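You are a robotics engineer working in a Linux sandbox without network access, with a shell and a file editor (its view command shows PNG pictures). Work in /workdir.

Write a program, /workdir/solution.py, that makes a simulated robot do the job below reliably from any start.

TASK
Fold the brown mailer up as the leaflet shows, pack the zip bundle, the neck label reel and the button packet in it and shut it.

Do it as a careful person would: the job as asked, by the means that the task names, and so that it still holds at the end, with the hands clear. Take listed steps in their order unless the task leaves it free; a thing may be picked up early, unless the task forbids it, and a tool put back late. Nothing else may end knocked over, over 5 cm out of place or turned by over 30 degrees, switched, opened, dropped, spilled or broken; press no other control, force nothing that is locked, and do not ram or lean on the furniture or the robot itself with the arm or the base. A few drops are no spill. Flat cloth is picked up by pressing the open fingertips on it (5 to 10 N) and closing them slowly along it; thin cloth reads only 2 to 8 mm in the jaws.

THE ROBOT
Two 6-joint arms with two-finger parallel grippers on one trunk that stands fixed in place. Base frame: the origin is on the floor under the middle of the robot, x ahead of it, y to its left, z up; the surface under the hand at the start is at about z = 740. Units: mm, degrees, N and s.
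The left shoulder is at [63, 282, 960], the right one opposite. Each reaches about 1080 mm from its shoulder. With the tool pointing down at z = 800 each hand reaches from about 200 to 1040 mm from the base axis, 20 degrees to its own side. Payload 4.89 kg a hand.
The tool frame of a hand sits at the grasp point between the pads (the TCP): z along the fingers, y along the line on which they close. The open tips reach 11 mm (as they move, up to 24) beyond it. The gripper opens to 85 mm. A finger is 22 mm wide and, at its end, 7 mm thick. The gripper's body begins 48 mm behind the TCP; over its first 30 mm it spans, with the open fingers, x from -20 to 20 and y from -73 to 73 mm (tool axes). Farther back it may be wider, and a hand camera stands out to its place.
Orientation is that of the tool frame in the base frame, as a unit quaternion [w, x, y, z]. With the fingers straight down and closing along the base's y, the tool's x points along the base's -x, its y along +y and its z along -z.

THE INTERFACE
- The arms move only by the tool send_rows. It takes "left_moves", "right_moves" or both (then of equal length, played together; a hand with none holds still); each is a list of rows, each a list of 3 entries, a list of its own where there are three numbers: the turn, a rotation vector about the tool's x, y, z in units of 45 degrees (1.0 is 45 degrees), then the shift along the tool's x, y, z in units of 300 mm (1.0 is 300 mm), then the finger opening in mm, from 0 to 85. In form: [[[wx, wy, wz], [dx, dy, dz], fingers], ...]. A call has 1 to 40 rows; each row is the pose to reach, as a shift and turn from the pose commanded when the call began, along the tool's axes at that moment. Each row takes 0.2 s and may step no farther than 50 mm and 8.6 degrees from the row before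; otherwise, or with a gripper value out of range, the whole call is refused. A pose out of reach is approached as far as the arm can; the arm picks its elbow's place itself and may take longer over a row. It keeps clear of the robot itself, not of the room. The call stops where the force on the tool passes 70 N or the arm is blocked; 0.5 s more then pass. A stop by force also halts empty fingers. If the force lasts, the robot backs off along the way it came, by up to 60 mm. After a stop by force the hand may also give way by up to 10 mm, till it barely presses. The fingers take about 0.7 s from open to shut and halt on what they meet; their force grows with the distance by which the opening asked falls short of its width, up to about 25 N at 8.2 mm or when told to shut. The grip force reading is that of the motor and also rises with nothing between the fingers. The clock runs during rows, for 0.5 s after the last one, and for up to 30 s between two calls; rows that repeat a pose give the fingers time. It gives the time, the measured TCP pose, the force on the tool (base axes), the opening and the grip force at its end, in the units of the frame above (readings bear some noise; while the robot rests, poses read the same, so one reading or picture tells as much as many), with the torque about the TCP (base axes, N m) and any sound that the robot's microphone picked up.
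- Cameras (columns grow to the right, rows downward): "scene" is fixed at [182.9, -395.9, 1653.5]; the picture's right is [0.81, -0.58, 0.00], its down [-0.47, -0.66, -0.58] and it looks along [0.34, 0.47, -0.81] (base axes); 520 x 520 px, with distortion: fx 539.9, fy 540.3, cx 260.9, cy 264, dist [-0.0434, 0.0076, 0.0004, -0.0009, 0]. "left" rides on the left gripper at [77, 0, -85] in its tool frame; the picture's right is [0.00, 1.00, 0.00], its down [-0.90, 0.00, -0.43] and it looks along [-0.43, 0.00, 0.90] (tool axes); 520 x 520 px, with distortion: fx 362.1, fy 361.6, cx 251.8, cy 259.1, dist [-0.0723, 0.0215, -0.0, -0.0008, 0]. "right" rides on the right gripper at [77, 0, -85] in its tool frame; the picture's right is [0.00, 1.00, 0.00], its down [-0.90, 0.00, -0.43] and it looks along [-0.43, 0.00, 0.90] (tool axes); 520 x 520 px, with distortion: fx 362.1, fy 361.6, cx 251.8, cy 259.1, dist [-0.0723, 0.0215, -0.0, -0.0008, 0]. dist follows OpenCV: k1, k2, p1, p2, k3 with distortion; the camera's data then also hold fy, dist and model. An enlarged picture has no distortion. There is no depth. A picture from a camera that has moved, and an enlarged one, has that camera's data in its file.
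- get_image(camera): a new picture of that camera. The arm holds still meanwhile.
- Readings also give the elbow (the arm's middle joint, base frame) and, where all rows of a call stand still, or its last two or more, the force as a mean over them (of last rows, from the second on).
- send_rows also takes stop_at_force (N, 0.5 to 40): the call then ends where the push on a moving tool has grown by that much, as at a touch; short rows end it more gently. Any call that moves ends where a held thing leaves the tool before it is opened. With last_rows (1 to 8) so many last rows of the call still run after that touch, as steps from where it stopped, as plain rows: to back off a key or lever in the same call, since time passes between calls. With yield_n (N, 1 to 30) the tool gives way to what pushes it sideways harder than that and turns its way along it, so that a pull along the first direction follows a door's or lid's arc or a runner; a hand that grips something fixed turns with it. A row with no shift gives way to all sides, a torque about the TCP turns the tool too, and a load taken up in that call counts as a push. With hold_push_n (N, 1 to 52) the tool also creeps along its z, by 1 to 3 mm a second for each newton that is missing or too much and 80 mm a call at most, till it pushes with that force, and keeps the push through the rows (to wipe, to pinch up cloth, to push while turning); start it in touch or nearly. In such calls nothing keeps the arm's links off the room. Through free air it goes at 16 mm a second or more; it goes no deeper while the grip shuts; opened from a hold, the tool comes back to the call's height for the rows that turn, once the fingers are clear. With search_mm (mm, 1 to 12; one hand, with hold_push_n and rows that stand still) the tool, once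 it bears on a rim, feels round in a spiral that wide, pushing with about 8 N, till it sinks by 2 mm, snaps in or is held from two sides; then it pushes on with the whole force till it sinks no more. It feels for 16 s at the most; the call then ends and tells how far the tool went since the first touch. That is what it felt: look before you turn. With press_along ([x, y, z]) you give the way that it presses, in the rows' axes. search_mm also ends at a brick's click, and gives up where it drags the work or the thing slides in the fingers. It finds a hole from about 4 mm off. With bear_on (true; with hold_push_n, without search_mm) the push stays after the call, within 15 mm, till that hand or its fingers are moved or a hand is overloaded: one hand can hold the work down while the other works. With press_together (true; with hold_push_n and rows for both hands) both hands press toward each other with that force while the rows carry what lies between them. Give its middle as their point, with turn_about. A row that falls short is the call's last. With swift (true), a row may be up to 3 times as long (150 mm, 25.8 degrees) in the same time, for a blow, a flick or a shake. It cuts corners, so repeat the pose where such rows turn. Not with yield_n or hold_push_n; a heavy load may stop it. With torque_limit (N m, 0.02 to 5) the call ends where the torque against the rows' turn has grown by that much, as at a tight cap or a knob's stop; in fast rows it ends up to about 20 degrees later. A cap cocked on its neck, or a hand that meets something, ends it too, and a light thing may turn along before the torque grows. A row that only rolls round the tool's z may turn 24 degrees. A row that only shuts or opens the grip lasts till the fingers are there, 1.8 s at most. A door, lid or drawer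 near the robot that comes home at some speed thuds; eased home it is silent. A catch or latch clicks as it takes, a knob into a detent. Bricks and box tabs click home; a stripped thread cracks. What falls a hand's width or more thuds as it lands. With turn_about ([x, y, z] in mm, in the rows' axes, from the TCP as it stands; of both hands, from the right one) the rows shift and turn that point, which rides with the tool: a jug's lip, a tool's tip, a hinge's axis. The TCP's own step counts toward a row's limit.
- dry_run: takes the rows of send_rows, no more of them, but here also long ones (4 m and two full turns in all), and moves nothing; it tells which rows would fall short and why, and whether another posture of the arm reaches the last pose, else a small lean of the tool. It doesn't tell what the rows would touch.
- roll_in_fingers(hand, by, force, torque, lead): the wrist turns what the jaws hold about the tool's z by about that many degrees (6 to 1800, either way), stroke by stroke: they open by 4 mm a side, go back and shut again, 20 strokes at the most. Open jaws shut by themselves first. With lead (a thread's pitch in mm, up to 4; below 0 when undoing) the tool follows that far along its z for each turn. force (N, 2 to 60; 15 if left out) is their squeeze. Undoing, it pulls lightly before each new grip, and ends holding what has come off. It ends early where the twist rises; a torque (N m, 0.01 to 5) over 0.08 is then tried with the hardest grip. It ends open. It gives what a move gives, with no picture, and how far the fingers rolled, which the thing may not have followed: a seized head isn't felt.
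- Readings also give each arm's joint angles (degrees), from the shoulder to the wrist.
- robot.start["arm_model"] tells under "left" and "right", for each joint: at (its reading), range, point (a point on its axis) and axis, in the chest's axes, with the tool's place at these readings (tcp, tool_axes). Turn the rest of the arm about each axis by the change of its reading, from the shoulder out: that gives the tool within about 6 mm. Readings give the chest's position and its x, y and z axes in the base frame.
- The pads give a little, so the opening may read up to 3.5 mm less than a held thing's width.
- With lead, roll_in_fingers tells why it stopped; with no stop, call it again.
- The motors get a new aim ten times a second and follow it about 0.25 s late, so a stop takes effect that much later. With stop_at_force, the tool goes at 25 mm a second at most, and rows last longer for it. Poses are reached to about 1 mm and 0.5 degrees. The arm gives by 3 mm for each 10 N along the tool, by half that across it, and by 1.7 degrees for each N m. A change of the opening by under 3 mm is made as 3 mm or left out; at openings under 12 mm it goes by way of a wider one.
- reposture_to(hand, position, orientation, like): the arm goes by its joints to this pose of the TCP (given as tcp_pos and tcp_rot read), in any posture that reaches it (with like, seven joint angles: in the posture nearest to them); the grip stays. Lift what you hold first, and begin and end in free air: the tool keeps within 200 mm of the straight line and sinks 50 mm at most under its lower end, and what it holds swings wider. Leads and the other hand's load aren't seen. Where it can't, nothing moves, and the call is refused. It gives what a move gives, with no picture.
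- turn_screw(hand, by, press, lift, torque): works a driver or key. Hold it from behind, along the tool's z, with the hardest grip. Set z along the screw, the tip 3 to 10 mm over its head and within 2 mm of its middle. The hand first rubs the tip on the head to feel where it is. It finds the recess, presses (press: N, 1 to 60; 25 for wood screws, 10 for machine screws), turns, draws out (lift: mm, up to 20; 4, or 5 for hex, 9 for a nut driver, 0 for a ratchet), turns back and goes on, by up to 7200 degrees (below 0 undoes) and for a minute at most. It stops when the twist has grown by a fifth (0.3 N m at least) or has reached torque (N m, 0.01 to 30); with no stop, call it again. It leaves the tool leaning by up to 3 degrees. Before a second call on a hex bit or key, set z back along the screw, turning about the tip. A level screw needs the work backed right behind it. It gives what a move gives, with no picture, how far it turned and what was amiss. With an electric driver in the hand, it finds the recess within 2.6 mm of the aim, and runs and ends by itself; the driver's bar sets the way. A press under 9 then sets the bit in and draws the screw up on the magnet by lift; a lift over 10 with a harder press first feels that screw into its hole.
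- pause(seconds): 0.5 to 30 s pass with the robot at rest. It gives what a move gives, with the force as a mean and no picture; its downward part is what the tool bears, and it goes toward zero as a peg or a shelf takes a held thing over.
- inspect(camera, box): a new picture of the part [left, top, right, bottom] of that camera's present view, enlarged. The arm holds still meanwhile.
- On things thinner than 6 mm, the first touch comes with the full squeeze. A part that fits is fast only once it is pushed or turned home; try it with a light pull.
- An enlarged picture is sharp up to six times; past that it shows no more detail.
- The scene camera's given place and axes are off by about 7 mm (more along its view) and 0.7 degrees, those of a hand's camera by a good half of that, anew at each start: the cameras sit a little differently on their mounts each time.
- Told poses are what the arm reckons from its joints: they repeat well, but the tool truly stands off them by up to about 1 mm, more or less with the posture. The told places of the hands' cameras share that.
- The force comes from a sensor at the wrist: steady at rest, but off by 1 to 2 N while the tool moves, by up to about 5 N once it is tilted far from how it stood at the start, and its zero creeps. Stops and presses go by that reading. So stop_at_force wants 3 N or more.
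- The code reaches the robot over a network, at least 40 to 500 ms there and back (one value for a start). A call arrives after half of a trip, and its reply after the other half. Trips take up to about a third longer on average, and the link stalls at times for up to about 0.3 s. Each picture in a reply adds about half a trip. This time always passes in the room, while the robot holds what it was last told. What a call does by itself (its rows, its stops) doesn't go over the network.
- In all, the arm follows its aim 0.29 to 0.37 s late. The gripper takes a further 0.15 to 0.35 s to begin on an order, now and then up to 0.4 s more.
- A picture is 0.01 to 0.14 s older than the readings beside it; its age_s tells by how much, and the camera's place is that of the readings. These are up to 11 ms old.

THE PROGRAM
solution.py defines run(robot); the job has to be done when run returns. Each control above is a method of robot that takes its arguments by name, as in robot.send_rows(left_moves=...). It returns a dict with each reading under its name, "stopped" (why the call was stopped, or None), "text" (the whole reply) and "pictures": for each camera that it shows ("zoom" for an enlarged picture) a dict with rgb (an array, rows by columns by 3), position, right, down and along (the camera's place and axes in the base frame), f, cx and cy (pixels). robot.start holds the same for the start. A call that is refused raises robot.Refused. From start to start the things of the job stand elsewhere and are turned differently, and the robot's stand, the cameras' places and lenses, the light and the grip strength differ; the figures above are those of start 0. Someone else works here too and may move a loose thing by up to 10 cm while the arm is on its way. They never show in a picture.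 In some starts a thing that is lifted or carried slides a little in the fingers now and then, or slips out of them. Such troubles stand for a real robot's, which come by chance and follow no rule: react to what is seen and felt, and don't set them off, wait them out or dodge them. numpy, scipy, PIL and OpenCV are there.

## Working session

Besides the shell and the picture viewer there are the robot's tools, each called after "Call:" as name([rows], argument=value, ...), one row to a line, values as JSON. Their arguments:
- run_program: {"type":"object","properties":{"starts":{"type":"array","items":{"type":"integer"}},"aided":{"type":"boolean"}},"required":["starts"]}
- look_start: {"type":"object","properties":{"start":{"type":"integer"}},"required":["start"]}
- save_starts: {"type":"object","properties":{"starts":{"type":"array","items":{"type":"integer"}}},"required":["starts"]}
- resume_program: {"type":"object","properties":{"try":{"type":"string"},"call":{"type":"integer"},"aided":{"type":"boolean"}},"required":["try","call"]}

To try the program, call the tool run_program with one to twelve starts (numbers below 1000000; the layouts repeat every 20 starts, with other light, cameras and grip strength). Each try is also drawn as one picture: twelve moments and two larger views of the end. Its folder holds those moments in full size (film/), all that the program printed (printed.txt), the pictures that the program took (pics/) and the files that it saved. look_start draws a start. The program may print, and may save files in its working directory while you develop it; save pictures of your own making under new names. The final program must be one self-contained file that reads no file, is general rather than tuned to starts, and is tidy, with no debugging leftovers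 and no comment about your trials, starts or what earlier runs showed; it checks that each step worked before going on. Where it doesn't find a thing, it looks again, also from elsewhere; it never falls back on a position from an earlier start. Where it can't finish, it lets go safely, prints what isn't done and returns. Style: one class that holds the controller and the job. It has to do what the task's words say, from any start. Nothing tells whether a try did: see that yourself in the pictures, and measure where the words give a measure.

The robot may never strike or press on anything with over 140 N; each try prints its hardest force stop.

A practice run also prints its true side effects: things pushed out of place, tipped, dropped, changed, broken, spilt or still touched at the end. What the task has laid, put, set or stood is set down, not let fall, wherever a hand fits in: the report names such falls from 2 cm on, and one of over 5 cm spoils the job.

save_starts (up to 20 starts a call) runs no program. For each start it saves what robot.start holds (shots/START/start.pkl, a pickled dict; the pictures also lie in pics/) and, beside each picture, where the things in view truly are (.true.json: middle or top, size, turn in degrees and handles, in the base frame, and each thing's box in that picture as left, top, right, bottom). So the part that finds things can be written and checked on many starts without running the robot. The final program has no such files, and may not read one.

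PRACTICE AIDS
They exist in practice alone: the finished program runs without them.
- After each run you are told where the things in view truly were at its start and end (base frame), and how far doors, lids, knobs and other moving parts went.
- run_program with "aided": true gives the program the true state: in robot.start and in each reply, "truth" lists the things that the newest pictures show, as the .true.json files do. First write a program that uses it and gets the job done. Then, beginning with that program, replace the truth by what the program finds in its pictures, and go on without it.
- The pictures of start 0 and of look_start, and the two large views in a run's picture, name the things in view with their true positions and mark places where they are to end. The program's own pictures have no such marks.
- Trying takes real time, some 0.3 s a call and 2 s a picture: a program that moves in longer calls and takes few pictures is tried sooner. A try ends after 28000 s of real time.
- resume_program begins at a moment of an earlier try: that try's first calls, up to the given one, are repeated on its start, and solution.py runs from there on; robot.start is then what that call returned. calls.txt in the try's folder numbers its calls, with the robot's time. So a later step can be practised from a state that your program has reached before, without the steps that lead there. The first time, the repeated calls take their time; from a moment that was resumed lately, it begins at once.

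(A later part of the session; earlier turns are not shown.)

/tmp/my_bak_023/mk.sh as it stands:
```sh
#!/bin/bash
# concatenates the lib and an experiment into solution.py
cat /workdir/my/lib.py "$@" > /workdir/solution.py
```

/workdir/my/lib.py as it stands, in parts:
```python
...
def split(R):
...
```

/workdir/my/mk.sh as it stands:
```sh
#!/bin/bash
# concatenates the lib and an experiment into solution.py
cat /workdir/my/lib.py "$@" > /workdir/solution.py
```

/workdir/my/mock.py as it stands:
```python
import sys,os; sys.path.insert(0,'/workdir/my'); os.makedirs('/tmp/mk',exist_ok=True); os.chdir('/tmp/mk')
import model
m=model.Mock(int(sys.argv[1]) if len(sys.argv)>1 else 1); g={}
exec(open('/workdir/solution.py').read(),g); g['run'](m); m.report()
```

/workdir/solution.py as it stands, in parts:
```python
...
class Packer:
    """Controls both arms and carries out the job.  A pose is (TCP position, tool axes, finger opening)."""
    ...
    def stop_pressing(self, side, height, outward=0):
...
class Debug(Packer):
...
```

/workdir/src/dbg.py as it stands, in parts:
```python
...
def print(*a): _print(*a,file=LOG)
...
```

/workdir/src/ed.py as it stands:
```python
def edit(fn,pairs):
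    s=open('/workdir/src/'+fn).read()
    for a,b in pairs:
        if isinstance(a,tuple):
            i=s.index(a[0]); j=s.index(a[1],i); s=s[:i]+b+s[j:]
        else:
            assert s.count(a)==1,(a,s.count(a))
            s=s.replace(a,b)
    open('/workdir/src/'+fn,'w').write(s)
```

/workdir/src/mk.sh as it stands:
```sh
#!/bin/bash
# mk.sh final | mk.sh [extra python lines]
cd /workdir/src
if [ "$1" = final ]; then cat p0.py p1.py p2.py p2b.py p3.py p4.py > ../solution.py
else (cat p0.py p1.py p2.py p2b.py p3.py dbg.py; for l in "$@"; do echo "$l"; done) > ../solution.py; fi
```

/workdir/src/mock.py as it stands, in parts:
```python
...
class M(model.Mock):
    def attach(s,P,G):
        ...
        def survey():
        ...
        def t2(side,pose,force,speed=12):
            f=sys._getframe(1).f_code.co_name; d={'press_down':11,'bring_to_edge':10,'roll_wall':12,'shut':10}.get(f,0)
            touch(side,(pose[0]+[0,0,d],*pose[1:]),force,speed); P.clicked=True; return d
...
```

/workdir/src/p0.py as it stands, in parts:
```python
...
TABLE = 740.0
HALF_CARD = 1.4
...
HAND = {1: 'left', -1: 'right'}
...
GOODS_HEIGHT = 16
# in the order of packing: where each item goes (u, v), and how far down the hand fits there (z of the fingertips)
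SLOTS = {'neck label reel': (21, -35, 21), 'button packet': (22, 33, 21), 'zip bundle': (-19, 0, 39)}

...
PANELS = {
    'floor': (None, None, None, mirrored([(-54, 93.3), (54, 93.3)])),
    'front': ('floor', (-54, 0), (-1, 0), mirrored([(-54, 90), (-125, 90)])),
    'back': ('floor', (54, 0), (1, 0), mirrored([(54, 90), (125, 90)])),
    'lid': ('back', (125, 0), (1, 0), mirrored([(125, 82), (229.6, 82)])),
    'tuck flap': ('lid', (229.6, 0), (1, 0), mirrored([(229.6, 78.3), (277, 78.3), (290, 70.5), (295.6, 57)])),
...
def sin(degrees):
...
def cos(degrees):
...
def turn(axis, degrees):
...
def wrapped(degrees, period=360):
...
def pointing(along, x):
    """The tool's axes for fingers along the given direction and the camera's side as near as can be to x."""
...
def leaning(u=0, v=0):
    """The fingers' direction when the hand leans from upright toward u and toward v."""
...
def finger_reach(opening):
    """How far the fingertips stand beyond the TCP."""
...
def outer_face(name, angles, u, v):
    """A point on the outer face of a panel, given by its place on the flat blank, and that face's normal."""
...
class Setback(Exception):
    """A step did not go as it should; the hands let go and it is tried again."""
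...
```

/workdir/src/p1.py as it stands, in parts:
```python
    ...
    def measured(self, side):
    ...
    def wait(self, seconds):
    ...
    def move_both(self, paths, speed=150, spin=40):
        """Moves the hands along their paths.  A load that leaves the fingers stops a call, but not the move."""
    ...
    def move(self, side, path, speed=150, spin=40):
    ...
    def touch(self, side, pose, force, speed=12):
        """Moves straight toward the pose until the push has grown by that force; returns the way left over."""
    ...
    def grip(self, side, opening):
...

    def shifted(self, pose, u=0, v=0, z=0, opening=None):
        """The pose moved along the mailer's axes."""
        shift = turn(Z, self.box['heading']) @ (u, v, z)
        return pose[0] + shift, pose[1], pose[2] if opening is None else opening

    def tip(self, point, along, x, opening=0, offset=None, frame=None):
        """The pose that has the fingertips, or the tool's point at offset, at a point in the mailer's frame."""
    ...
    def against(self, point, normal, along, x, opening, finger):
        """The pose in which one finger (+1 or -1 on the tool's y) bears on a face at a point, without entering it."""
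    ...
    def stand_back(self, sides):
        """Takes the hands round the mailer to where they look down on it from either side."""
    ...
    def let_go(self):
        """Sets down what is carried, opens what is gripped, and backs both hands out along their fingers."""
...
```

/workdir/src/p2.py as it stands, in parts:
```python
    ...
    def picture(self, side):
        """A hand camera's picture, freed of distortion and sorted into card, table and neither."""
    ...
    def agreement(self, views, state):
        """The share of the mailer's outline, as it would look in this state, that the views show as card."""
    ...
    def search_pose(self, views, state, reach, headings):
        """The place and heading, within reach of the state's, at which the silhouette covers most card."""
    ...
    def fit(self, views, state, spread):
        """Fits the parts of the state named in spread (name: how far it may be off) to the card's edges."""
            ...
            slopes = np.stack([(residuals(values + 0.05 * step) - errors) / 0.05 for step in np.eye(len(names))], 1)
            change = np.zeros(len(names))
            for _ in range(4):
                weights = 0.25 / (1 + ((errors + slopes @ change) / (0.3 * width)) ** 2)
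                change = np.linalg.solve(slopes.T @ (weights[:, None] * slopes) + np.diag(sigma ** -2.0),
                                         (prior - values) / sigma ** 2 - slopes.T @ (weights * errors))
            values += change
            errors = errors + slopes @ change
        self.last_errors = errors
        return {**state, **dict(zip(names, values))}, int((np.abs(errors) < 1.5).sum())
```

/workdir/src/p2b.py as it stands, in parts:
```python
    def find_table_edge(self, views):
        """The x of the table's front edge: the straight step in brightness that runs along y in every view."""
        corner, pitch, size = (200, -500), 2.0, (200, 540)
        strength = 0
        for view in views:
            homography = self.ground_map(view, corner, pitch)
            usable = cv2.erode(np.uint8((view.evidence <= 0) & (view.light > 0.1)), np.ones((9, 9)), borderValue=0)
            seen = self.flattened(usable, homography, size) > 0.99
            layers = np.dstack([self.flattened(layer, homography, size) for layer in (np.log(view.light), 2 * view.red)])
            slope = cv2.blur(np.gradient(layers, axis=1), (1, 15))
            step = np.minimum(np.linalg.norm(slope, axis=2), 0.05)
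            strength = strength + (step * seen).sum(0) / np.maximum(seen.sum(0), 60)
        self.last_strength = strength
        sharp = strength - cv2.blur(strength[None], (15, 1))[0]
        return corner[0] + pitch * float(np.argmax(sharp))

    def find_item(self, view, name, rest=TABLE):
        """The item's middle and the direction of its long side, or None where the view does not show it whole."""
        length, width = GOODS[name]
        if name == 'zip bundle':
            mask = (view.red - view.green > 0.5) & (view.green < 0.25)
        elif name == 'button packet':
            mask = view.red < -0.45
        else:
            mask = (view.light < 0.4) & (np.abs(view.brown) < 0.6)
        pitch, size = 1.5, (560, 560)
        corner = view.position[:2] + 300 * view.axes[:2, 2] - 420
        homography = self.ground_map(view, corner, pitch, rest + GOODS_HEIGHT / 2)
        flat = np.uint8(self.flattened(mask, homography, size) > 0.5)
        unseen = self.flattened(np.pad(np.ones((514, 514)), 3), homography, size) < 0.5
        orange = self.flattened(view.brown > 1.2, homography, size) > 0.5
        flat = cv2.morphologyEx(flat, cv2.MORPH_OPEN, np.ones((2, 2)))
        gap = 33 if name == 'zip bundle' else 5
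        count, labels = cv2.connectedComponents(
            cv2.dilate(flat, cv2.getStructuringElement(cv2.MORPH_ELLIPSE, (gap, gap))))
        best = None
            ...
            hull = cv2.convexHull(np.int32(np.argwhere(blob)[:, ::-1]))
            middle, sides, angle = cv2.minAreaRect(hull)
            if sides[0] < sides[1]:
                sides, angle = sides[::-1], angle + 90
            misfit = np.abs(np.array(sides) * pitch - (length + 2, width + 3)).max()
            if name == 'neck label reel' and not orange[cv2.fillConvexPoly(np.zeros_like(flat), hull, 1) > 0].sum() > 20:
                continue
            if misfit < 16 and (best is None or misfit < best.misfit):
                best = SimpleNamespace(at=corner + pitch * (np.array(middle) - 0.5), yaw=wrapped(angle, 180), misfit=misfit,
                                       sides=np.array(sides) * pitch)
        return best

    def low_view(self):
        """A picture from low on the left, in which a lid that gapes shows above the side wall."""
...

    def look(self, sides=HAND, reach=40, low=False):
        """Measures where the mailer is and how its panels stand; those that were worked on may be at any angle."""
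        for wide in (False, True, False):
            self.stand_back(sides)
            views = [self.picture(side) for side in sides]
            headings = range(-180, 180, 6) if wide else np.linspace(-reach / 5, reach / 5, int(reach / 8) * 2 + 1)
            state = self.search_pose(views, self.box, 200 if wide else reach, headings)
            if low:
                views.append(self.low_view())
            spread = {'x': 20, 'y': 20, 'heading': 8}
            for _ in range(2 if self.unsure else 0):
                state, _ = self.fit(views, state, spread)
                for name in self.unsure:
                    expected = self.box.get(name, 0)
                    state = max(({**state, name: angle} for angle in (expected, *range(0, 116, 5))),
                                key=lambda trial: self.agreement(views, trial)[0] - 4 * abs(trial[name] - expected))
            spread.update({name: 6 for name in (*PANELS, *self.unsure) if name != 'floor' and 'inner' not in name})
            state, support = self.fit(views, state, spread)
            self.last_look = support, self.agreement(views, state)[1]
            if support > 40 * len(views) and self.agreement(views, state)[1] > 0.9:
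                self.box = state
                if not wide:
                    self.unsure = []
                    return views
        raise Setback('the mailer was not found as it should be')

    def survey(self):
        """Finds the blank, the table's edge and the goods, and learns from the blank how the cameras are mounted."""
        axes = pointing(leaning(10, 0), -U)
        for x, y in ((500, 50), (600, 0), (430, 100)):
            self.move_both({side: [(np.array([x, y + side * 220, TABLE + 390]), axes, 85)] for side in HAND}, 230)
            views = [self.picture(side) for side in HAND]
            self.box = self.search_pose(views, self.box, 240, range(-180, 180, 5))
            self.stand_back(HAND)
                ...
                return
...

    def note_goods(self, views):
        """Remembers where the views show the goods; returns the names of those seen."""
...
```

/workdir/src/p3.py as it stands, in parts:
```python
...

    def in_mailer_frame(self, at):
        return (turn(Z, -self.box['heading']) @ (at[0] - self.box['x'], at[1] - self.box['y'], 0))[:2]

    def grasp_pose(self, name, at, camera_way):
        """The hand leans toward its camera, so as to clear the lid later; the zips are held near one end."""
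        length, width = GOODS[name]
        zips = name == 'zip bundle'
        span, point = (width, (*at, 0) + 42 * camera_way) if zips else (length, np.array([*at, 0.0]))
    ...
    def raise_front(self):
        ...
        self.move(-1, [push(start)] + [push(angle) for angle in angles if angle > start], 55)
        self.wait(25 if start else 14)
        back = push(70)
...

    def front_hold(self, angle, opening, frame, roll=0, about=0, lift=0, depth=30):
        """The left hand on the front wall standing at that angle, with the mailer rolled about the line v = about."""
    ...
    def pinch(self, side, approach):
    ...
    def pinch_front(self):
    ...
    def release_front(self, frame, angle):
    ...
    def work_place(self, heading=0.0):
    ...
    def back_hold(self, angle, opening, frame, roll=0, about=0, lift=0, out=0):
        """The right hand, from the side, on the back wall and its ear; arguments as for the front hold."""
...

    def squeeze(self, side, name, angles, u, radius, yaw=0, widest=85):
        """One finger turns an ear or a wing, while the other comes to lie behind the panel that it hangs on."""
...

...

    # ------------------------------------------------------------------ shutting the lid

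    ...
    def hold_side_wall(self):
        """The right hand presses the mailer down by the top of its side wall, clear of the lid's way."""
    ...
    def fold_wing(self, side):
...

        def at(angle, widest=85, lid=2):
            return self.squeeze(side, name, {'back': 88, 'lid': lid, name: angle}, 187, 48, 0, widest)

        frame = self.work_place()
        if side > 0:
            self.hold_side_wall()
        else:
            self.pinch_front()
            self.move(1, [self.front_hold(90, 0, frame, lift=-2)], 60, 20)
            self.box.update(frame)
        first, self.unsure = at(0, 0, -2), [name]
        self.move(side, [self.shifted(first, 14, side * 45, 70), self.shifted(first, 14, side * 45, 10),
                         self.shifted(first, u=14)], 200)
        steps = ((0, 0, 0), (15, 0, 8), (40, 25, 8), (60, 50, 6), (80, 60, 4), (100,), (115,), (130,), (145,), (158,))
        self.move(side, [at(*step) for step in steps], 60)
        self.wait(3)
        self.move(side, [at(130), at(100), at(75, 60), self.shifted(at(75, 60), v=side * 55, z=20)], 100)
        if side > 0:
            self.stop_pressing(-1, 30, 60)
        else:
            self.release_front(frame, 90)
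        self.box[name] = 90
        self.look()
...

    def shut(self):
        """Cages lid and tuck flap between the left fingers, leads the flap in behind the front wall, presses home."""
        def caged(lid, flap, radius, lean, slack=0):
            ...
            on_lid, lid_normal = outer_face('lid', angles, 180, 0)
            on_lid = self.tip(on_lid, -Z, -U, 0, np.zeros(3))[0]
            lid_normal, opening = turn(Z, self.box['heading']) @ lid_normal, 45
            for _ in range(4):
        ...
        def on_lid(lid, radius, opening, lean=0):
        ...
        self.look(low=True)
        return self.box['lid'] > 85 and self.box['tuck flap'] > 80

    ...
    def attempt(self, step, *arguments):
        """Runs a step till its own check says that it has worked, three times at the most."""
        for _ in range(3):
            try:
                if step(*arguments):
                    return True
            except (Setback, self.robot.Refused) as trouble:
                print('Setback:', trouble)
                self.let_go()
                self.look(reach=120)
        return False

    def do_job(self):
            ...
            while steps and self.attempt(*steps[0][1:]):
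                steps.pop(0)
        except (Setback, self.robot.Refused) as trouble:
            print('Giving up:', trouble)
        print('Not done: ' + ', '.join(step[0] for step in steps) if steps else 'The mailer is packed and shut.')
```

```bash
cd /workdir && awk '/== lift_back/{f=1} /== close_side -1/{f=0} f' runs/029_start35/log.txt | grep " f=" | sed 's/ p\[[^]]*\]//g; s/ e\[[^]]*\]//g; s/ c\[[^]]*\]//; s/STOP.*//' | cut -c1-150; grep -h "heard" runs/029_start{30,35,33,24,28}/log.txt | sed 's/ p\[[^]]*\]//g; s/ e\[[^]]*\]//g; s/ c\[[^]]*\]//; s/ [lr][fb]e=[0-9]*//g; s/STOP stopped.*heard/ heard/' | cut -c1-140
```

```text
  #71 pinch:815 |l F[-1.  1.  2.] o22.4 z2 h0 f=83
  #72 pinch:816 |l F[-0.  1.  2.] o2.9 z2 h0 f=83
  #73 lift_back:848 |l F[-0.  0.  0.] o2.9 z3 h0 f=82
  #74 lift_back:849 |l F[-0.  1.  1.] o2.9 |r F[-1.  0.  1.] o0.0 z43 h0 f=79 lO=2 lT=4
  #75 lift_back:851 |r F[-0.  0.  1.] o0.0 z43 h0 f=79 lO=2 lT=4
  #76 lift_back:852 |l F[-1.  1.  2.] o3.2 z7 h0 f=88
  #77 lift_back:853 |l F[-0.  1.  2.] o36.0 z7 h0 f=83
  #78 press_down:265 |l F[-0.  0.  1.] o0.0 z6 h0 f=83
  #79 press_down:266 |l F[0. 0. 4.] o0.0 z2 h0 f=83 b=7 Lid=5 
  #80 press_down:268 |l F[-3.  6. 44.] o0.0 z1 h0 f=83 b=7 Lid=5
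  #81 lift_back:856 |r F[1. 1. 0.] o0.0 z1 h0 f=83 b=81 Lid=10 tF=2
  #82 lift_back:857 |r F[-1.  0.  0.] o0.0 z1 h0 f=83 b=32
  #83 stop_pressing:273 |l F[-0.  0.  1.] o0.0 z30 h1 f=79 b=30
  #84 stand_back:291 |l F[0. 0. 1.] o85.2 |r F[ 0.  0. -0.] o85.2 z30 h1 f=79
LOOK #86 lift_back [388.9  -0.    1.4] f=78 tF=2 lfe=-2 lT=2 rfe=-2 r=31 (574 0.99) ERR [-7.1 -1.   0.4] 
  #87 press_down:265 |l F[-0.  1.  2.] o69.9 z2 h1 f=79 b=29
  #88 press_down:266 |l F[0. 0. 3.] o69.9 z2 h-0 f=79 b=29 
  #89 press_down:268 |l F[-4. -3. 46.] o73.2 z2 h-0 f=79 b=29
  #90 raise_back:876 |r F[ 1. -1.  1.] o0.0 z3 h1 f=79
  #91 raise_back:877 |r F[ 2. -0.  2.] o0.0 z2 h1 f=79 Lid=13 lbe=-2
  #93 raise_back:879 |r F[0. 0. 0.] o0.0 z2 h1 f=79 b=80
  #94 stop_pressing:273 |l F[-1.  1.  1.] o71.2 z2 h1 f=79 b=80 
LOOK #97 raise_back [388.1  -0.    1.6] f=79 b=79 Lid=2 (446 0.99) ERR [ 0.1 -1.  -0.4] 
  #98 pinch:815 |r F[-0.  1.  1.] o40.0 z2 h0 f=79 b=80
  #99 pinch:816 |r F[-0.  0.  1.] o2.9 z2 h-1 f=79 b=79
  #100 close_side:988 |r F[ 0. -1.  9.] o2.9 z2 h-2 f=79 b=87
  #101 stand_back:291 |l F[-1. -1.  2.] o85.2 z2 h0 f=79 b=87
LOOK #102 close_side 1 [445.5  -0.1   0.2] f=79 b=87 Lid=2 rfe=-2 (175 0.99) ERR [ 1.5 -1.1  0.2] 
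  #103 close_side:1002 |l F[-1.  0.  2.] o0.0 z2 h-0 f=79 b=87
  #109 fold_ear:918 |l F[-1.  3.  3.] o24.8 z2 h-0 f=90 b=87 lfe=149 lbe=85
  #113 roll_wall:949 |r F[-0.  1.  0.] o2.9 |l F[-1.  1.  2.] o0.0 z26 h-0 f=83 b=77 rO=2
  #119 roll_wall:957 |l F[-0.  1.  4.] o41.2 z1 h-0 f=83 b=87 lfe=92 lbe=90 lO=90 lT=86 lI=26
  #120 roll_wall:957 |l F[-1.  1.  3.] o37.6 z1 h-0 f=83 b=87 lfe=91 lbe=90 lO=90 lT=88 lI=42
  #121 roll_wall:957 |l F[-0.  4.  5.] o31.6 z1 h-0 f=84 b=87 lfe=92 lbe=90 lO=90 lT=89 lI=59
  #122 roll_wall:959 |l F[-0.  1.  3.] o44.9 z1 h-0 f=84 b=87 lfe=91 lbe=89 lO=89 lT=91 lI=54
  #123 roll_wall:961 |l F[-1.  9. 15.] o44.9 z1 h-0 f=84 b=87 lfe=94 lbe=95 lO=91 lT=91 lI=60
  #124 roll_wall:961 |l F[0. 4. 5.] o33.1 z1 h-0 f=84 b=87 lfe=93 lbe=94 lO=90 lT=92 lI=69
  #125 roll_wall:961 |l F[-0.  1.  2.] o25.2 z2 h-0 f=84 b=87 lfe=90 lbe=90 lO=90 lT=80 lI=87 
  #126 roll_wall:961 |l F[-0.  1.  2.] o25.2 z2 h-0 f=84 b=87 lfe=90 lbe=90 lO=90 lT=80 lI=87
  #127 roll_wall:961 |l F[-1.  1.  0.] o17.6 z2 h-0 f=84 b=87 lfe=90 lbe=90 lO=90 lT=78 lI=102 
  #128 roll_wall:961 |l F[-1.  0.  1.] o17.6 z2 h-0 f=84 b=87 lfe=90 lbe=90 lO=90 lT=78 lI=101
  #129 roll_wall:961 |l F[-1.  1.  1.] o10.8 z2 h-0 f=84 b=87 lfe=90 lbe=90 lO=90 lT=78 lI=101
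  #130 roll_wall:961 |l F[-2.  2.  4.] o9.2 z2 h-0 f=84 b=87 lfe=90 lbe=90 lO=90 lT=79 lI=101
  #131 roll_wall:963 |l F[-1.  0.  1.] o26.0 z2 h-0 f=84 b=87 lfe=89 lbe=90 lO=90 lT=79 lI=100
LOOK #143 close_side 1 [444.1  -1.1  -0.2] f=88 b=87 Lid=2 lfe=90 lbe=90 lO=88 lT=90 rT=2 (361 0.98) ERR [ 1.1 -1.1 -0.2] 
  #125 roll_wall:968 |l F[0. 1. 1.] o0.0 z2 h0 b=87 lO=90 lT=86 lI=94 STOP touch heard: click, click
  #163 roll_wall:961 |r F[ 0. -0.  0.] o17.2 z2 h1 f=90 lO=90 lT=90 lI=90 rO=90 rT=81 rI=99  heard: click, click
  #135 roll_wall:968 |l F[-1.  0.  2.] o0.0 z2 h-0 b=87 lO=90 lT=85 lI=94 STOP touch heard: click, click
  #172 roll_wall:961 |r F[ 0.  0. -0.] o17.9 z2 h0 f=90 lO=90 lT=91 lI=88 rO=90 rT=80 rI=99  heard: click, click
  #125 roll_wall:968 |l F[-0.  0.  2.] o0.0 z2 h0 b=87 lO=90 lT=83 lI=96 STOP touch heard: click, click
  #171 roll_wall:968 |r F[-1. -1.  1.] o0.0 z2 h0 f=90 lO=90 lT=89 lI=90 rO=90 rT=85 rI=95 STOP touch heard: click, click
  #115 roll_wall:968 |l F[0. 1. 2.] o0.0 z2 h0 b=87 lO=90 lT=82 lI=98 STOP touch heard: click, click
  #154 roll_wall:961 |r F[-0.  1.  0.] o9.2 z2 h1 f=90 lO=90 lT=88 lI=92 rO=90 rT=81 rI=99 heard: click, click
  #124 roll_wall:968 |l F[-1. -1.  2.] o0.0 z2 h-0 b=87 lO=90 lT=82 lI=97 STOP touch heard: click, click
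  #163 roll_wall:961 |r F[ 0. -0.  1.] o10.8 z2 h0 f=90 lO=90 lT=88 lI=91 rO=90 rT=80 rI=100  heard: click, click
```

```bash
cd /workdir/src && cat ed.py && cp -r /workdir/src /workdir/src_029 && cat > /tmp/ed1.py <<'E'
import sys; sys.path.insert(0,'/workdir/src')
from ed import edit
s=open('/workdir/src/p3.py').read()
a=s.index('    def squeeze(self'); b=s.index('    # ------------------------------------------------------------------ shutting the lid')
s=s[:a]+'''    def squeeze(self, side, name, angles, u, radius, yaw, opening):
        """One finger on an ear or a wing; with no opening given, the other lies behind the panel that it hangs on."""
        parent, (_, hinge), _, _ = PANELS[name]
        along = np.array([sin(yaw) * sin(60), -side * cos(yaw) * sin(60), -cos(60)])
        finger = np.sign(-pointing(along, Z)[0, 1] * u)
        point, normal = outer_face(name, angles, u, hinge + side * radius)
        if opening is None:
            corner = self.in_base_frame(outer_face(parent, angles, u, hinge + side * HALF_CARD)[0])
            opening = 20
            for _ in range(4):
                position, axes, _ = self.against(point, normal, along, Z, opening, finger)
                opening = opening / 2 + (position - corner) @ axes[:, 1] * finger + 0.5
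        return self.against(point, normal, along, Z, opening, finger)

    def turn_in(self, side, at, last):
        """Creases an ear or a wing to the last angle; at(angle, opening, farther from the hinge) gives the poses.

        An open fingertip curls under a push from outside, so the first bend is made with the fingers shut.
        """
        wide = at(100)[2] + 6
        self.move(side, [at(angle, 0, -2) for angle in (0, 20, 40, 60, 80, 105)], 60)
        self.move(side, [at(80, 0, -2), at(55, 0, -2), at(42, wide, 3)[:2] + (0,)], 80)
        self.grip(side, wide)
        self.move(side, [at(60, wide, 3), at(80, wide, 1.5), at(102, wide)], 50)
        self.move(side, [at(angle) for angle in (116, 131, last)], 40)
        self.wait(3)
        position, _, opening = self.aim[side]
        jammed = np.linalg.norm(self.measured(side)[0] - position) > 5 or abs(self.opening(side) - opening) > 7
        free = at(70, wide)
        self.move(side, [at(125), at(98, wide), free, self.shifted(free, v=side * 55, z=15)], 100)
        if jammed:
            raise Setback('the fingers jammed on an ear or a wing')

    def fold_ear(self, side, wall):
        name, end = f'{HAND[side]} {wall} ear', 1 if wall == 'back' else -1

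        def at(angle, opening=None, farther=0, standing=max(self.box[wall], 88)):
            yaw = np.interp(angle, (40, 148), (0, 16)) if wall == 'back' else 0
            radius = np.interp(angle, (102, 148), (39, 42)) + farther
            return self.squeeze(side, name, {wall: standing, name: angle}, 82 * end, radius, yaw, opening)

        if self.box.get(name, 0) < 70:
            first = at(0, 0, -2, self.box[wall] - 3)
            self.move(side, [self.shifted(first, 14 * end, side * 35, 10), self.shifted(first, u=14 * end)], 200)
            self.turn_in(side, at, 148)
            self.box[name] = 85

    def on_inner_wall(self, side, angle, roll, lean, radius, opening=None):
        """The inner finger on the inner wall; with no opening given, the outer one lies behind the outer wall."""
        angles = {HAND[side] + ' outer': angle, HAND[side] + ' top': roll / 2}
        point, normal = outer_face(HAND[side] + ' inner', angles, -12, side * (171.2 + radius))
        along = leaning(0, side * lean)
        if opening is None:
            opening = 30
            for _ in range(4):
                position, axes, _ = self.against(point, normal, along, -U, opening, -side)
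                other = position + axes @ (0, side * opening / 2, finger_reach(opening))
                opening += (95.2 - side * self.in_mailer_frame(other)[1]) / cos(lean)
        return self.against(point, normal, along, -U, opening, -side)

    def raise_flap(self, side, hold):
        """While the other hand tilts the mailer, a finger gets under the side flap, stands it up and bends it in."""
        def under_end(angle, roll):
            angles = {HAND[side] + ' outer': angle, HAND[side] + ' top': roll / 2}
            point, _ = outer_face(HAND[side] + ' inner', angles, -12, side * 240)
            position, axes, opening = self.tip(point, leaning(0, side * 40), -U, 0, (0, -side * 12, 1.8))
            return np.maximum(position, (-np.inf, -np.inf, TABLE + 23)), axes, opening

        start = self.shifted(under_end(0, 0), v=-side * 12)
        self.move(side, [self.shifted(self.aim[side], v=side * 10, z=35)])
        self.move_both({-side: [hold(tilted=True)], side: [self.shifted(start, v=side * 42, z=60)]}, 200)
        self.move(side, [self.shifted(start, v=side * 42), start])
        self.move(-side, [hold()], 60, 15)
        self.move(side, [under_end(angle, 12) for angle in (12, 20, 30, 40)]
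                  + [self.on_inner_wall(side, angle, 14, lean, 40, opening)
                     for angle, lean, opening in ((50, 40, 0), (65, 38, 15), (80, 30, 35), (90, 25, 50))], 90)
        self.move(side, [self.on_inner_wall(side, 90, roll, 25, 40, 52) for roll in (30, 50, 70)]
                  + [self.on_inner_wall(side, 90, 90, 22, 36)], 60)

    def catch_flap(self, side):
        """Takes a side flap that has sprung back half way between the open fingers and stands it up again."""
        name, path = HAND[side] + ' outer', []
        for angle, lean, opening in ((30, 58, 82), (50, 52, 76), (65, 42, 68), (78, 32, 58), (90, 22, 48)):
            point, normal = outer_face(name, {name: angle}, -12, side * 151)
            path.append(self.against(point, normal, leaning(0, side * lean), -U, opening, side))
        self.move(side, [self.shifted(path[0], v=side * 50, z=130), self.shifted(path[0], v=side * 40, z=25)], 200)
        self.move(side, path, 50)

    def astride(self, side, opening, z):
        """The fingers either side of the side wall, with the outer one on it."""
        return self.tip((-12, side * (95.2 - max(opening, 10) / 2), z), -Z, -U, opening)

    def latch_wall(self, side):
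        """Pinches the inner wall toward the outer one and presses the wall's top, so that its tabs take the slots."""
        self.clicked = False
        self.move(side, [self.astride(side, 44, 22)], 40)
        for opening in (44, 34, 25, 17, 11, 0):
            self.move(side, [self.astride(side, opening, 8)] * 2, 40)
        closed = self.opening(side) < 14
        self.grip(side, 26)
        self.move(side, [self.astride(side, 10, z)[:2] + (26,) for z in (8, 92)], 100)
        self.grip(side, 0)
        self.move(side, [self.astride(side, 0, 82)], 60)
        for force in (15, 20):
            self.touch(side, self.shifted(self.astride(side, 0, 60), v=-side), force)
        self.move(side, [self.shifted(self.aim[side], z=45)], 100)
        self.move(side, [self.shifted(self.aim[side], -25, side * 60, 30)])
        self.box.update({f'{HAND[side]} {part}': 90 for part in ('outer', 'top', 'front ear', 'back ear')},
                        front=90, back=90)
        return closed

    def close_side(self, side):
        """The other hand holds a wall upright while this one turns both ears in and rolls the side wall over them."""
        frame, outer = self.work_place(), HAND[side] + ' outer'
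        standing = self.box.get(outer, 0)
        if side > 0:
            angle = self.box['back']
            outside = self.back_hold(angle, 40, self.box, out=85)
            self.pinch(-1, [self.shifted(outside, z=110), outside, self.back_hold(angle, 40, self.box)])

            def hold(tilted=False):
                if tilted:
                    return self.back_hold(80, 0, frame, roll=7, about=150, lift=8)
                return self.back_hold(87, 0, frame, lift=-2)

            self.move(-1, [self.back_hold(angle, 0, frame, lift=3), hold()], 60, 20)
            self.box.update(frame, back=87)
        else:
            self.pinch_front()

            def hold(tilted=False):
                if tilted:
                    return self.front_hold(90, 0, frame, roll=9, about=150)
                return self.front_hold(90, 0, frame, lift=-2)

            self.move(1, [self.front_hold(self.box['front'], 0, frame, lift=1), hold()], 60, 20)
            self.box.update(frame, front=90)
        self.look([side])
        self.unsure = [outer, HAND[side] + ' top']
        if standing < 28:
            self.move(side, [self.tip((60, side * 185, 150), leaning(0, side * 50), Z)], 230)
            for wall in ('back', 'front'):
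                self.fold_ear(side, wall)
            self.raise_flap(side, hold)
        elif standing < 80:
            self.catch_flap(side)
        if standing < 80:
            for step in ((105, 16, 36), (120, 10, 38), (135, 5, 41), (150, 0, 48)):
                self.move(side, [self.on_inner_wall(side, 90, *step)], 40)
        else:
            self.move(side, [self.shifted(self.astride(side, 44, 130), v=side * 50), self.astride(side, 44, 90)], 200)
        closed = self.latch_wall(side)
        if side > 0:
            self.grip(-1, 38)
            self.move(-1, [self.back_hold(88, 38, frame, out=95)])
        else:
            self.release_front(frame, 90)
        self.look()
        return closed and self.box[outer] >= 80 and (self.clicked or standing >= 80)

'''+s[b:]
open('/workdir/src/p3.py','w').write(s)
edit('p3.py',[
('''        def at(angle, widest=85, lid=2):
            return self.squeeze(side, name, {'back': 88, 'lid': lid, name: angle}, 187, 48, 0, widest)
''','''        def at(angle, opening=None, farther=0):
            lid = np.interp(angle, (0, 20, 40, 105), (0, 8, 8, 2)) if opening == 0 else 2
            return self.squeeze(side, name, {'back': 88, 'lid': lid, name: angle}, 187, 48 + farther, 0, opening)
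'''),
('''        first, self.unsure = at(0, 0, -2), [name]
        self.move(side, [self.shifted(first, 14, side * 45, 70), self.shifted(first, 14, side * 45, 10),
                         self.shifted(first, u=14)], 200)
        steps = ((0, 0, 0), (15, 0, 8), (40, 25, 8), (60, 50, 6), (80, 60, 4), (100,), (115,), (130,), (145,), (158,))
        self.move(side, [at(*step) for step in steps], 60)
        self.wait(3)
        self.move(side, [at(130), at(100), at(75, 60), self.shifted(at(75, 60), v=side * 55, z=20)], 100)
''','''        first, self.unsure = self.shifted(at(0, 0), u=16), [name]
        self.move(side, [self.shifted(first, v=side * 45, z=70), self.shifted(first, v=side * 45, z=10), first], 200)
        self.turn_in(side, at, 158)
'''),
('''    def in_mailer_frame(self, at):
        return (turn(Z, -self.box['heading']) @ (at[0] - self.box['x'], at[1] - self.box['y'], 0))[:2]

''',''),
("on_lid = self.tip(on_lid, -Z, -U, 0, np.zeros(3))[0]\n            lid_normal, opening = turn(Z, self.box['heading']) @ lid_normal, 45",
 "on_lid, lid_normal, opening = self.in_base_frame(on_lid), turn(Z, self.box['heading']) @ lid_normal, 45"),
('''        self.hold_side_wall()
        first, self.unsure = caged(0, 55, 40, 10, 12), ['lid', 'tuck flap']
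        self.move(1, [self.shifted(first, v=60, z=70), self.shifted(first, z=35), first], 200)
        steps = ((3, 70, 40, 10, 12), (5, 85, 40, 10, 12), (6, 100, 40, 10, 10), (7, 112, 40, 10, 8), (12, 114, 40, 8),
                 (20, 114, 40, 5), (30, 114, 38, 0), (38, 115, 36, -5), (46, 116, 35, -10), (52, 116, 35, -10),
                 (58, 116, 34, -10), (63, 113, 30, -10), (67, 110, 26, -10))
        for first_step in range(0, len(steps), 3):
            self.move(1, [caged(*step) for step in steps[first_step:first_step + 3]], 50)
        self.move(1, [on_lid(67, 62, 70, -8), on_lid(72, 66, 75, -5), on_lid(78, 70, 80), on_lid(84, 80, 80),
                      on_lid(87, 88, 80)], 40)
''','''        self.hold_side_wall()
        start, self.unsure = max(self.box['lid'], 0), ['lid', 'tuck flap']
        if start < 60:
            lean = 10 - 0.8 * start
            first = caged(start, 55, 40, lean, 12)
            self.move(1, [self.shifted(first, v=60, z=70), self.shifted(first, z=35), first], 200)
            self.move(1, [caged(start + lid, flap, 40, lean, slack)
                          for lid, flap, slack in ((3, 70, 12), (5, 85, 12), (6, 100, 10), (7, 112, 8))], 40)
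            for step in ((12, 114, 40, 8), (20, 114, 40, 5), (30, 114, 38, 0), (38, 115, 36, -5), (46, 116, 35, -10),
                         (52, 116, 35, -10), (58, 116, 34, -10), (63, 113, 30, -10), (67, 110, 26, -10)):
                if step[0] > start + 7:
                    self.move(1, [caged(*step)], 50)
            self.move(1, [on_lid(67, 62, 70, -8), on_lid(72, 66, 75, -5)], 40)
        else:
            self.move(1, [self.shifted(on_lid(78, 70, 80), z=height) for height in (110, 40)], 200)
        self.move(1, [on_lid(78, 70, 80), on_lid(84, 80, 80), on_lid(87, 88, 80)], 40)
'''),
("return self.box['lid'] > 85 and self.box['tuck flap'] > 80","return self.box['lid'] > 83 and self.box['tuck flap'] > 80"),
('''        """Runs a step till its own check says that it has worked, three times at the most."""
        for _ in range(3):
            try:
                if step(*arguments):
                    return True
            except (Setback, self.robot.Refused) as trouble:
                print('Setback:', trouble)
                self.let_go()
                self.look(reach=120)
        return False
''','''        """Runs a step till its own check says that it has worked, five times at the most."""
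        upset = False
        for _ in range(5):
            try:
                if upset:
                    self.let_go()
                    self.note_goods(self.look(reach=120))
                    upset = False
                if step(*arguments):
                    return True
            except (Setback, self.robot.Refused) as trouble:
                print('Setback:', trouble)
                upset = True
        return False
'''),
('''                steps.pop(0)
        except''','''                steps.pop(0)
            if steps:
                self.let_go()
        except'''),
("self.wait(25 if start else 14)","self.wait(25 if start else 18)"),
])
edit('p1.py',[('''    def shifted(self''','''    def in_mailer_frame(self, at):
        return (turn(Z, -self.box['heading']) @ (at[0] - self.box['x'], at[1] - self.box['y'], 0))[:2]

    def in_base_frame(self, point):
        return (self.box['x'], self.box['y'], TABLE) + turn(Z, self.box['heading']) @ point

    def shifted(self''')])
edit('p0.py',[("SLOTS = {'neck label reel': (21, -35, 21), 'button packet': (22, 33, 21), 'zip bundle': (-19, 0, 39)}",
 "SLOTS = {'zip bundle': (-20, 0, 39), 'neck label reel': (21, -35, 21), 'button packet': (22, 33, 21)}")])
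s=open('/workdir/src/p2b.py').read()
a=s.index('    def look(self'); b=s.index('    def survey(self')
s=s[:a]+'''    def with_best_angles(self, views, state):
        """Tries all angles for the panels that were worked on; in doubt they are as expected."""
        for name in self.unsure:
            expected = self.box.get(name, 0)
            state = max(({**state, name: angle} for angle in (expected, *range(0, 116, 5))),
                        key=lambda trial: self.agreement(views, trial)[0] - 4 * abs(trial[name] - expected))
        return state

    def refined(self, views, state):
        spread = {'x': 20, 'y': 20, 'heading': 8}
        for _ in range(2 if self.unsure else 0):
            state = self.with_best_angles(views, self.fit(views, state, spread)[0])
        spread.update({name: 6 for name in (*PANELS, *self.unsure) if name != 'floor' and 'inner' not in name})
        return self.fit(views, state, spread)

    def look(self, sides=HAND, reach=40, low=False):
        """Measures where the mailer is and how its panels stand; returns the views."""
        for wide in (False, True, False):
            self.stand_back(sides)
            views = [self.picture(side) for side in sides]
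            headings = range(-180, 180, 6) if wide else np.linspace(-reach / 5, reach / 5, int(reach / 8) * 2 + 1)
            guesses = [self.box, self.with_best_angles(views, self.box)]
            guesses = [self.search_pose(views, guess, 200 if wide else reach, headings)
                       for guess in guesses[:1 + (guesses[0] != guesses[1])]]
            if low:
                views.append(self.low_view())
            state, support = max((self.refined(views, guess) for guess in guesses),
                                 key=lambda found: self.agreement(views, found[0])[0])
            self.last_look = support, self.agreement(views, state)[1]
            if support > 80 * len(views) and self.agreement(views, state)[1] > 0.9:
                self.box = state
                if not wide:
                    self.unsure = []
                    return views
        raise Setback('the mailer was not found as it should be')

'''+s[b:]
s=s.replace("def find_item(self, view, name, rest=TABLE)","def find_item(self, view, name)").replace("rest + GOODS_HEIGHT","TABLE + GOODS_HEIGHT")
s=s.replace('''yaw=wrapped(angle, 180), misfit=misfit,
                                       sides=np.array(sides) * pitch)''','''yaw=wrapped(angle, 180),
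                                       misfit=misfit)''').replace("        self.last_strength = strength\n","")
open('/workdir/src/p2b.py','w').write(s)
edit('p2.py',[("        self.last_errors = errors\n","")])
E
python3 /tmp/ed1.py && ./mk.sh && sed -i "s/'roll_wall':12/'latch_wall':12/" mock.py && (time python3 mock.py 16 300 c > /tmp/m1.txt) 2>&1 | grep real; cat /tmp/m1.txt | grep -v "^make_room\|^raise\|^lift\|^pack\|^bend" | cut -c1-200
```

```text
def edit(fn,pairs):
    s=open('/workdir/src/'+fn).read()
    for a,b in pairs:
        if isinstance(a,tuple):
            i=s.index(a[0]); j=s.index(a[1],i); s=s[:i]+b+s[j:]
        else:
            assert s.count(a)==1,(a,s.count(a))
            s=s.replace(a,b)
    open('/workdir/src/'+fn,'w').write(s)
real	0m12.944s
The mailer is packed and shut.
close_side 1          lim       9.2 call 76 left j2 fold_ear:948
close_side 1          sing      0.3 call 85 right raise_flap:975
close_side -1         lim       9.9 call 125 right j2 fold_ear:948
close_side -1         gap      26.0 call 141 lplug-grip close_side:1053
close_side 1 close_side:1023 r rbe:-1pad+ rwing:6cam back:-1pad+
close_side 1 close_side:1030 r back:-1fin- rbe:-1knu- rwing:4knu-
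close_side 1 turn_in:925 l lbe:-1fin+ lfe:-1fin-
close_side 1 turn_in:926 l lbe:-1fin- lfe:-1fin+
close_side 1 turn_in:928 l lbe:-1pad- back:6pad- lfe:-1pad+ front:1pad+
close_side 1 turn_in:929 l back:-1pad- lbe:-1fin2- front:-1pad+ lfe:-1fin2+
close_side 1 turn_in:934 l back:-1pad- lbe:-1fin2- front:-1pad+ lfe:-1fin2+
close_side 1 raise_flap:975 r back:-1pad- rbe:-1fin2- rwing:2pad- lid:0pad-
close_side 1 raise_flap:976 l table:1fin+ li:-1fin+
close_side 1 raise_flap:977 r back:-1pad+ lid:4pad- rbe:-1pad- rwing:5cam
close_side 1 raise_flap:981 l lfe:-0pad+ lbe:8pad+
close_side 1 close_side:1053 l lfe:-1pad+ lbe:6pad+
close_side 1 latch_wall:1000 l lfe:-0pad+ lbe:5pad+
close_side 1 latch_wall:1002 l lfe:-1fin2+ lbe:3fin2+ table:8pad- floor:5pad- lo:5pad+
close_side 1 latch_wall:1004 l table:8pad- floor:6pad- lfe:3knu+ lbe:9pad+ lo:6pad+
close_side 1 latch_wall:1005 l table:8pad- floor:6pad- lfe:3knu+ lo:6pad+
close_side 1 latch_wall:1009 l lfe:5pad+
close_side 1 close_side:1058 r rbe:5knu- rwing:5cam
close_side -1 pinch_front:833 l front:-1pad+
close_side -1 close_side:1040 l front:-1pad+
close_side -1 turn_in:925 r rbe:-1fin- rfe:-1fin+
close_side -1 turn_in:926 r rbe:0fin+ rfe:-0fin-
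close_side -1 turn_in:928 r rbe:-0pad+ rwing:8cam back:7pad+ rfe:4knu- front:6pad-
close_side -1 turn_in:929 r back:0pad+ rbe:-1pad+ rfe:-1pad- rwing:6cam front:-1pad-
close_side -1 turn_in:934 r back:1pad+ rfe:-0knu- rbe:-1fin2+ rwing:8cam front:1pad-
close_side -1 raise_flap:975 l front:-1pad+
close_side -1 raise_flap:976 r table:1fin- ri:-1fin-
close_side -1 raise_flap:977 l front:-1pad+
close_side -1 raise_flap:981 r rfe:1pad- rbe:8pad-
close_side -1 close_side:1053 r rfe:-1pad- rbe:4pad-
close_side -1 latch_wall:1000 r rfe:-0pad- rbe:4pad-
close_side -1 latch_wall:1002 r rfe:-1fin2- rbe:1fin2- table:8pad+ floor:5pad+ ro:5pad-
close_side -1 latch_wall:1004 r table:8pad+ floor:6pad+ rfe:3knu- rbe:9pad- ro:6pad-
close_side -1 latch_wall:1005 r table:8pad+ floor:6pad+ rfe:3knu- rbe:9pad- ro:6pad-
close_side -1 latch_wall:1009 r rfe:4pad-
fold_wing -1 pinch_front:833 l tuck:7knu2+ front:-1pad+
fold_wing -1 fold_wing:1112 l front:-1pad+
fold_wing -1 turn_in:925 r rwing:-1fin+
fold_wing -1 turn_in:926 r rwing:-1fin+
fold_wing -1 turn_in:928 r rwing:-0knu+
fold_wing -1 turn_in:929 r lid:-0pad+ rwing:-1knu+ tuck:6knu-
fold_wing -1 turn_in:934 r lid:3pad+ rwing:-1knu+
fold_wing -1 release_front:839 l tuck:7knu2+
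fold_wing 1 hold_side_wall:1098 r lid:7fin- tuck:6plug rwing:2pad- ro:-0pad- rt:-0pad- ri:3pad- rfe:4pad+ rbe:4pad-
fold_wing 1 turn_in:925 l lwing:-1fin-
fold_wing 1 turn_in:926 l lwing:-1fin-
fold_wing 1 turn_in:928 l lwing:-0knu-
fold_wing 1 turn_in:929 l lid:-0pad- lwing:-1knu- tuck:6knu+
fold_wing 1 turn_in:934 l lid:3pad- lwing:-1knu-
fold_wing 1 stop_pressing:279 r lid:7fin- rwing:2pad-
shut hold_side_wall:1098 r lid:7fin- tuck:6plug rwing:2pad- ro:-0pad- rt:-0pad- ri:3pad- rfe:4pad+ rbe:4pad-
shut shut:1151 l tuck:-1fin- lid:1pad+
shut shut:1156 l lid:-1fin+ tuck:-1pad+
shut shut:1157 l tuck:-1knu2+
shut shut:1160 l tuck:4body
shut shut:1163 l tuck:-1knu2+
shut stop_pressing:279 r lid:7fin- rwing:2pad-
time 626 calls 271
```

```bash
cd /workdir/src && python3 t3.py 029_36 -s close 2>&1 | cut -c1-200; python3 t3.py 029_35 2>&1 | cut -c1-150
```

```text
tart36 83 close_side 1 1 (170 0.99)  [ 0.2 -1.5  0. ] 
tart36 122 close_side 1 2 (212 0.97)  [ 0.3  2.4 -0.4] Lid+7 tF+7 lfe+32 lbe+6 lW-10 lT+39 rfe+5 rbe-3 rW+9 lO=39 lT=70
tart36 128 close_side 1 1 (49 0.89) FAILED [ 0. 19.  1.] f+20 Lid+8 tF+15 lbe+6
tart36 141 close_side 1 2 (38 0.69) FAILED [-66.8  20.9  -2.3] f+19 lfe+33 lbe+6 lW-9 lO+51 lT+62 rO+4 rT+5 lO=87 lT=93
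tart35 38 make_room 2 (488 0.99)  [ 1.  -1.3  0. ] 
tart35 47 raise_front 2 (481 0.99)  [ 0.3 -0.2  0.2] 
tart35 56 raise_front 2 (485 0.99)  [ 1.2 -1.1 -0.2] lT+3
tart35 69 raise_front 2 (495 0.99)  [ 0.9 -1.3 -0.1]  f=83
tart35 85 lift_back 2 (574 0.99)  [-7.1 -1.   0.4]  b=1 r=31 r=31
tart35 96 raise_back 2 (446 0.99)  [ 0.1 -1.  -0.4]  b=79 r=0 r=0
tart35 102 close_side 1 1 (175 0.99)  [ 1.5 -1.1  0.2] 
tart35 142 close_side 1 2 (361 0.98)  [ 1.1 -1.1 -0.2]  lO=88 lT=90
tart35 148 close_side -1 1 (169 0.99)  [ 0.6 -0.7 -0.2] 
tart35 187 close_side -1 2 (341 0.98)  [ 0.9 -0.7 -0.2]  rO=88 rT=90
tart35 197 pack neck labe 1 (153 0.98)  [ 0.8 -0.9 -0. ] 
tart35 206 pack neck labe 2 (339 0.98)  [ 0.8 -0.9 -0.2] 
tart35 216 pack button pa 1 (154 0.98)  [ 0.9 -1.   0. ] 
tart35 225 pack button pa 2 (341 0.97)  [ 0.7 -1.1 -0.2] 
tart35 235 pack zip bundl 1 (179 0.97)  [ 0.5 -1.  -0.3] 
tart35 244 pack zip bundl 2 (323 0.96)  [ 1.2 -0.7 -0.2] 
tart35 250 bend_flap 1 (194 0.98)  [ 0.5 -0.8  0.1] f-4
tart35 263 bend_flap 2 (328 0.97)  [ 1.2 -0.7  0.3]  tF=63
tart35 275 fold_wing -1 2 (359 0.97)  [ 0.9 -0.9  0.1]  rW=90
tart35 286 fold_wing 1 2 (363 0.98)  [ 1.2 -1.3  0.1]  lW=89
tart35 303 shut 2 (429 0.99)  [ 0.9 -0.7  0.3] Lid-5 Lid=86 tF=90
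```

```bash
cd /workdir/src && cat > inj.py <<'E'
import os
START=int(os.getcwd().split('start')[-1]) if 'start' in os.getcwd() else -1
def inject_latch(sides):
    todo=set(sides); orig=Packer.latch_wall
    def f(s,side):
        if side not in todo: return orig(s,side)
        todo.discard(side); print('INJECT no latch')
        s.clicked=False; s.move(side,[s.shifted(s.aim[side],z=70,opening=60),s.shifted(s.aim[side],v=side*20,z=120,opening=60)],60)
        s.box.update({f'{HAND[side]} {part}': 90 for part in ('outer', 'top', 'front ear', 'back ear')},front=90, back=90); return True
    Packer.latch_wall=f
def inject_shut():
    todo=[1,2]; orig=Packer.shut; mv=Debug.move
    def shut(s):
        if not todo: return orig(s)
        k=todo.pop(0); print('INJECT shut',k)
        if k==1:
            s.hold_side_wall(); s.unsure=['lid','tuck flap']
            def on(lid):
                p,n=outer_face('lid',{'back':89,'lid':lid},215,10); return s.against(p,n,leaning(20-lid/3,0),V,0,1)
            s.move(1,[s.shifted(on(-10),z=90),on(-10)],200); s.move(1,[on(a) for a in (0,20,40,60,70,80)],60); s.move(1,[s.shifted(on(80),u=60,z=60),s.shifted(on(80),u=60,z=170)],60)
            s.stop_pressing(-1,50,40); s.box.update({'lid':90,'tuck flap':90}); s.look(low=True); return False
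        n=[0]
        def move(self,side,path,*a):
            if len(path)==3 and a==(40,) and path[0][2]==80: raise Setback('injected')
            return mv(self,side,path,*a)
        Debug.move=move
        try: return orig(s)
        finally: Debug.move=mv
    Packer.shut=shut
E
./mk.sh "$(cat inj.py)" "if START==41: inject_latch((1,-1))" "if START==42: inject_shut()"; cp ../solution.py /tmp/sol_a.py
./mk.sh "$(cat inj.py)" "inject_latch((1,-1)); inject_shut()" "
_l=Debug.attempt
def att(s,step,*a):
    def st(*a):
        r=step(*a)
        if not r and step.__name__=='close_side': s.box.update({HAND[a[0]]+' outer':47,HAND[a[0]]+' top':53})
        if not r and step.__name__=='shut': s.box.update({'lid':40,'tuck flap':65})
        return r
    st.__name__=step.__name__
    return _l(s,st,*a)
Debug.attempt=att"; python3 mock.py 16 300 c | grep -v "^make_room\|^raise\|^lift\|^pack\|^bend\|turn_in\|latch\|raise_flap\|^fold" | cut -c1-200; cp /tmp/sol_a.py ../solution.py
```

```text
RESULT close_side 1 False
RESULT close_side -1 False
INJECT shut 1
RESULT shut False
INJECT shut 2
Setback: injected
The mailer is packed and shut.
close_side 1          lim       9.2 call 76 left j2 fold_ear:948
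close_side -1         lim       9.9 call 139 right j2 fold_ear:948
close_side -1         gap      15.6 call 157 lplug-grip close_side:1056
close_side 1 close_side:1023 r rbe:-1pad+ rwing:6cam back:-1pad+
close_side 1 close_side:1030 r back:-1pad+ rbe:-1pad+ rwing:4knu-
close_side 1 close_side:1053 l lfe:-1pad+ lbe:6pad+ li:-1pad+
close_side 1 close_side:1058 r rbe:5knu- rwing:5cam
close_side 1 catch_flap:991 l lo:-1pad+ lt:-1fin+ li:-1pad+ lfe:3pad+ lbe:8pad+
close_side -1 pinch_front:833 l front:-1pad+
close_side -1 close_side:1040 l front:-1pad+
close_side -1 close_side:1053 r rfe:-1pad- rbe:4pad- ri:-1pad-
close_side -1 catch_flap:991 r ro:-1pad- rt:-1fin- ri:-1pad- rfe:3pad- rbe:8pad-
shut hold_side_wall:1098 r lid:2pad- tuck:6plug rwing:2pad- ro:-0pad- rt:-0pad- ri:3pad- rfe:4pad+ rbe:4pad-
shut shut:1303 l lid:-1fin+ tuck:-1knu2+
shut stop_pressing:279 r lid:4pad- rwing:2pad-
shut shut:1150 l tuck:8pad-
shut shut:1151 l tuck:-1pad- lid:1pad+
shut shut:1156 l lid:-1pad+ tuck:-1fin2-
shut shut:1157 l lid:-1fin+ tuck:0fin2-
shut let_go:311 l lid:-1fin+ tuck:7fin2+
shut let_go:312 l lid:-1fin+ tuck:3pad+
shut let_go:311 r lid:4pad- rfe:9pad+ rbe:9pad- rwing:4pad- ro:5pad- rt:5pad- ri:8pad-
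shut shut:1160 l lid:-1fin2+ tuck:-1knu+
shut shut:1161 l lid:-1knu+ tuck:-1knu2+
shut shut:1163 l lid:-1link+ tuck:-1fin+
time 738 calls 320
```

```bash
cd /workdir
tail -3 solution.py
```

```text
    Packer.shut=shut
if START==41: inject_latch((1,-1))
if START==42: inject_shut()
```

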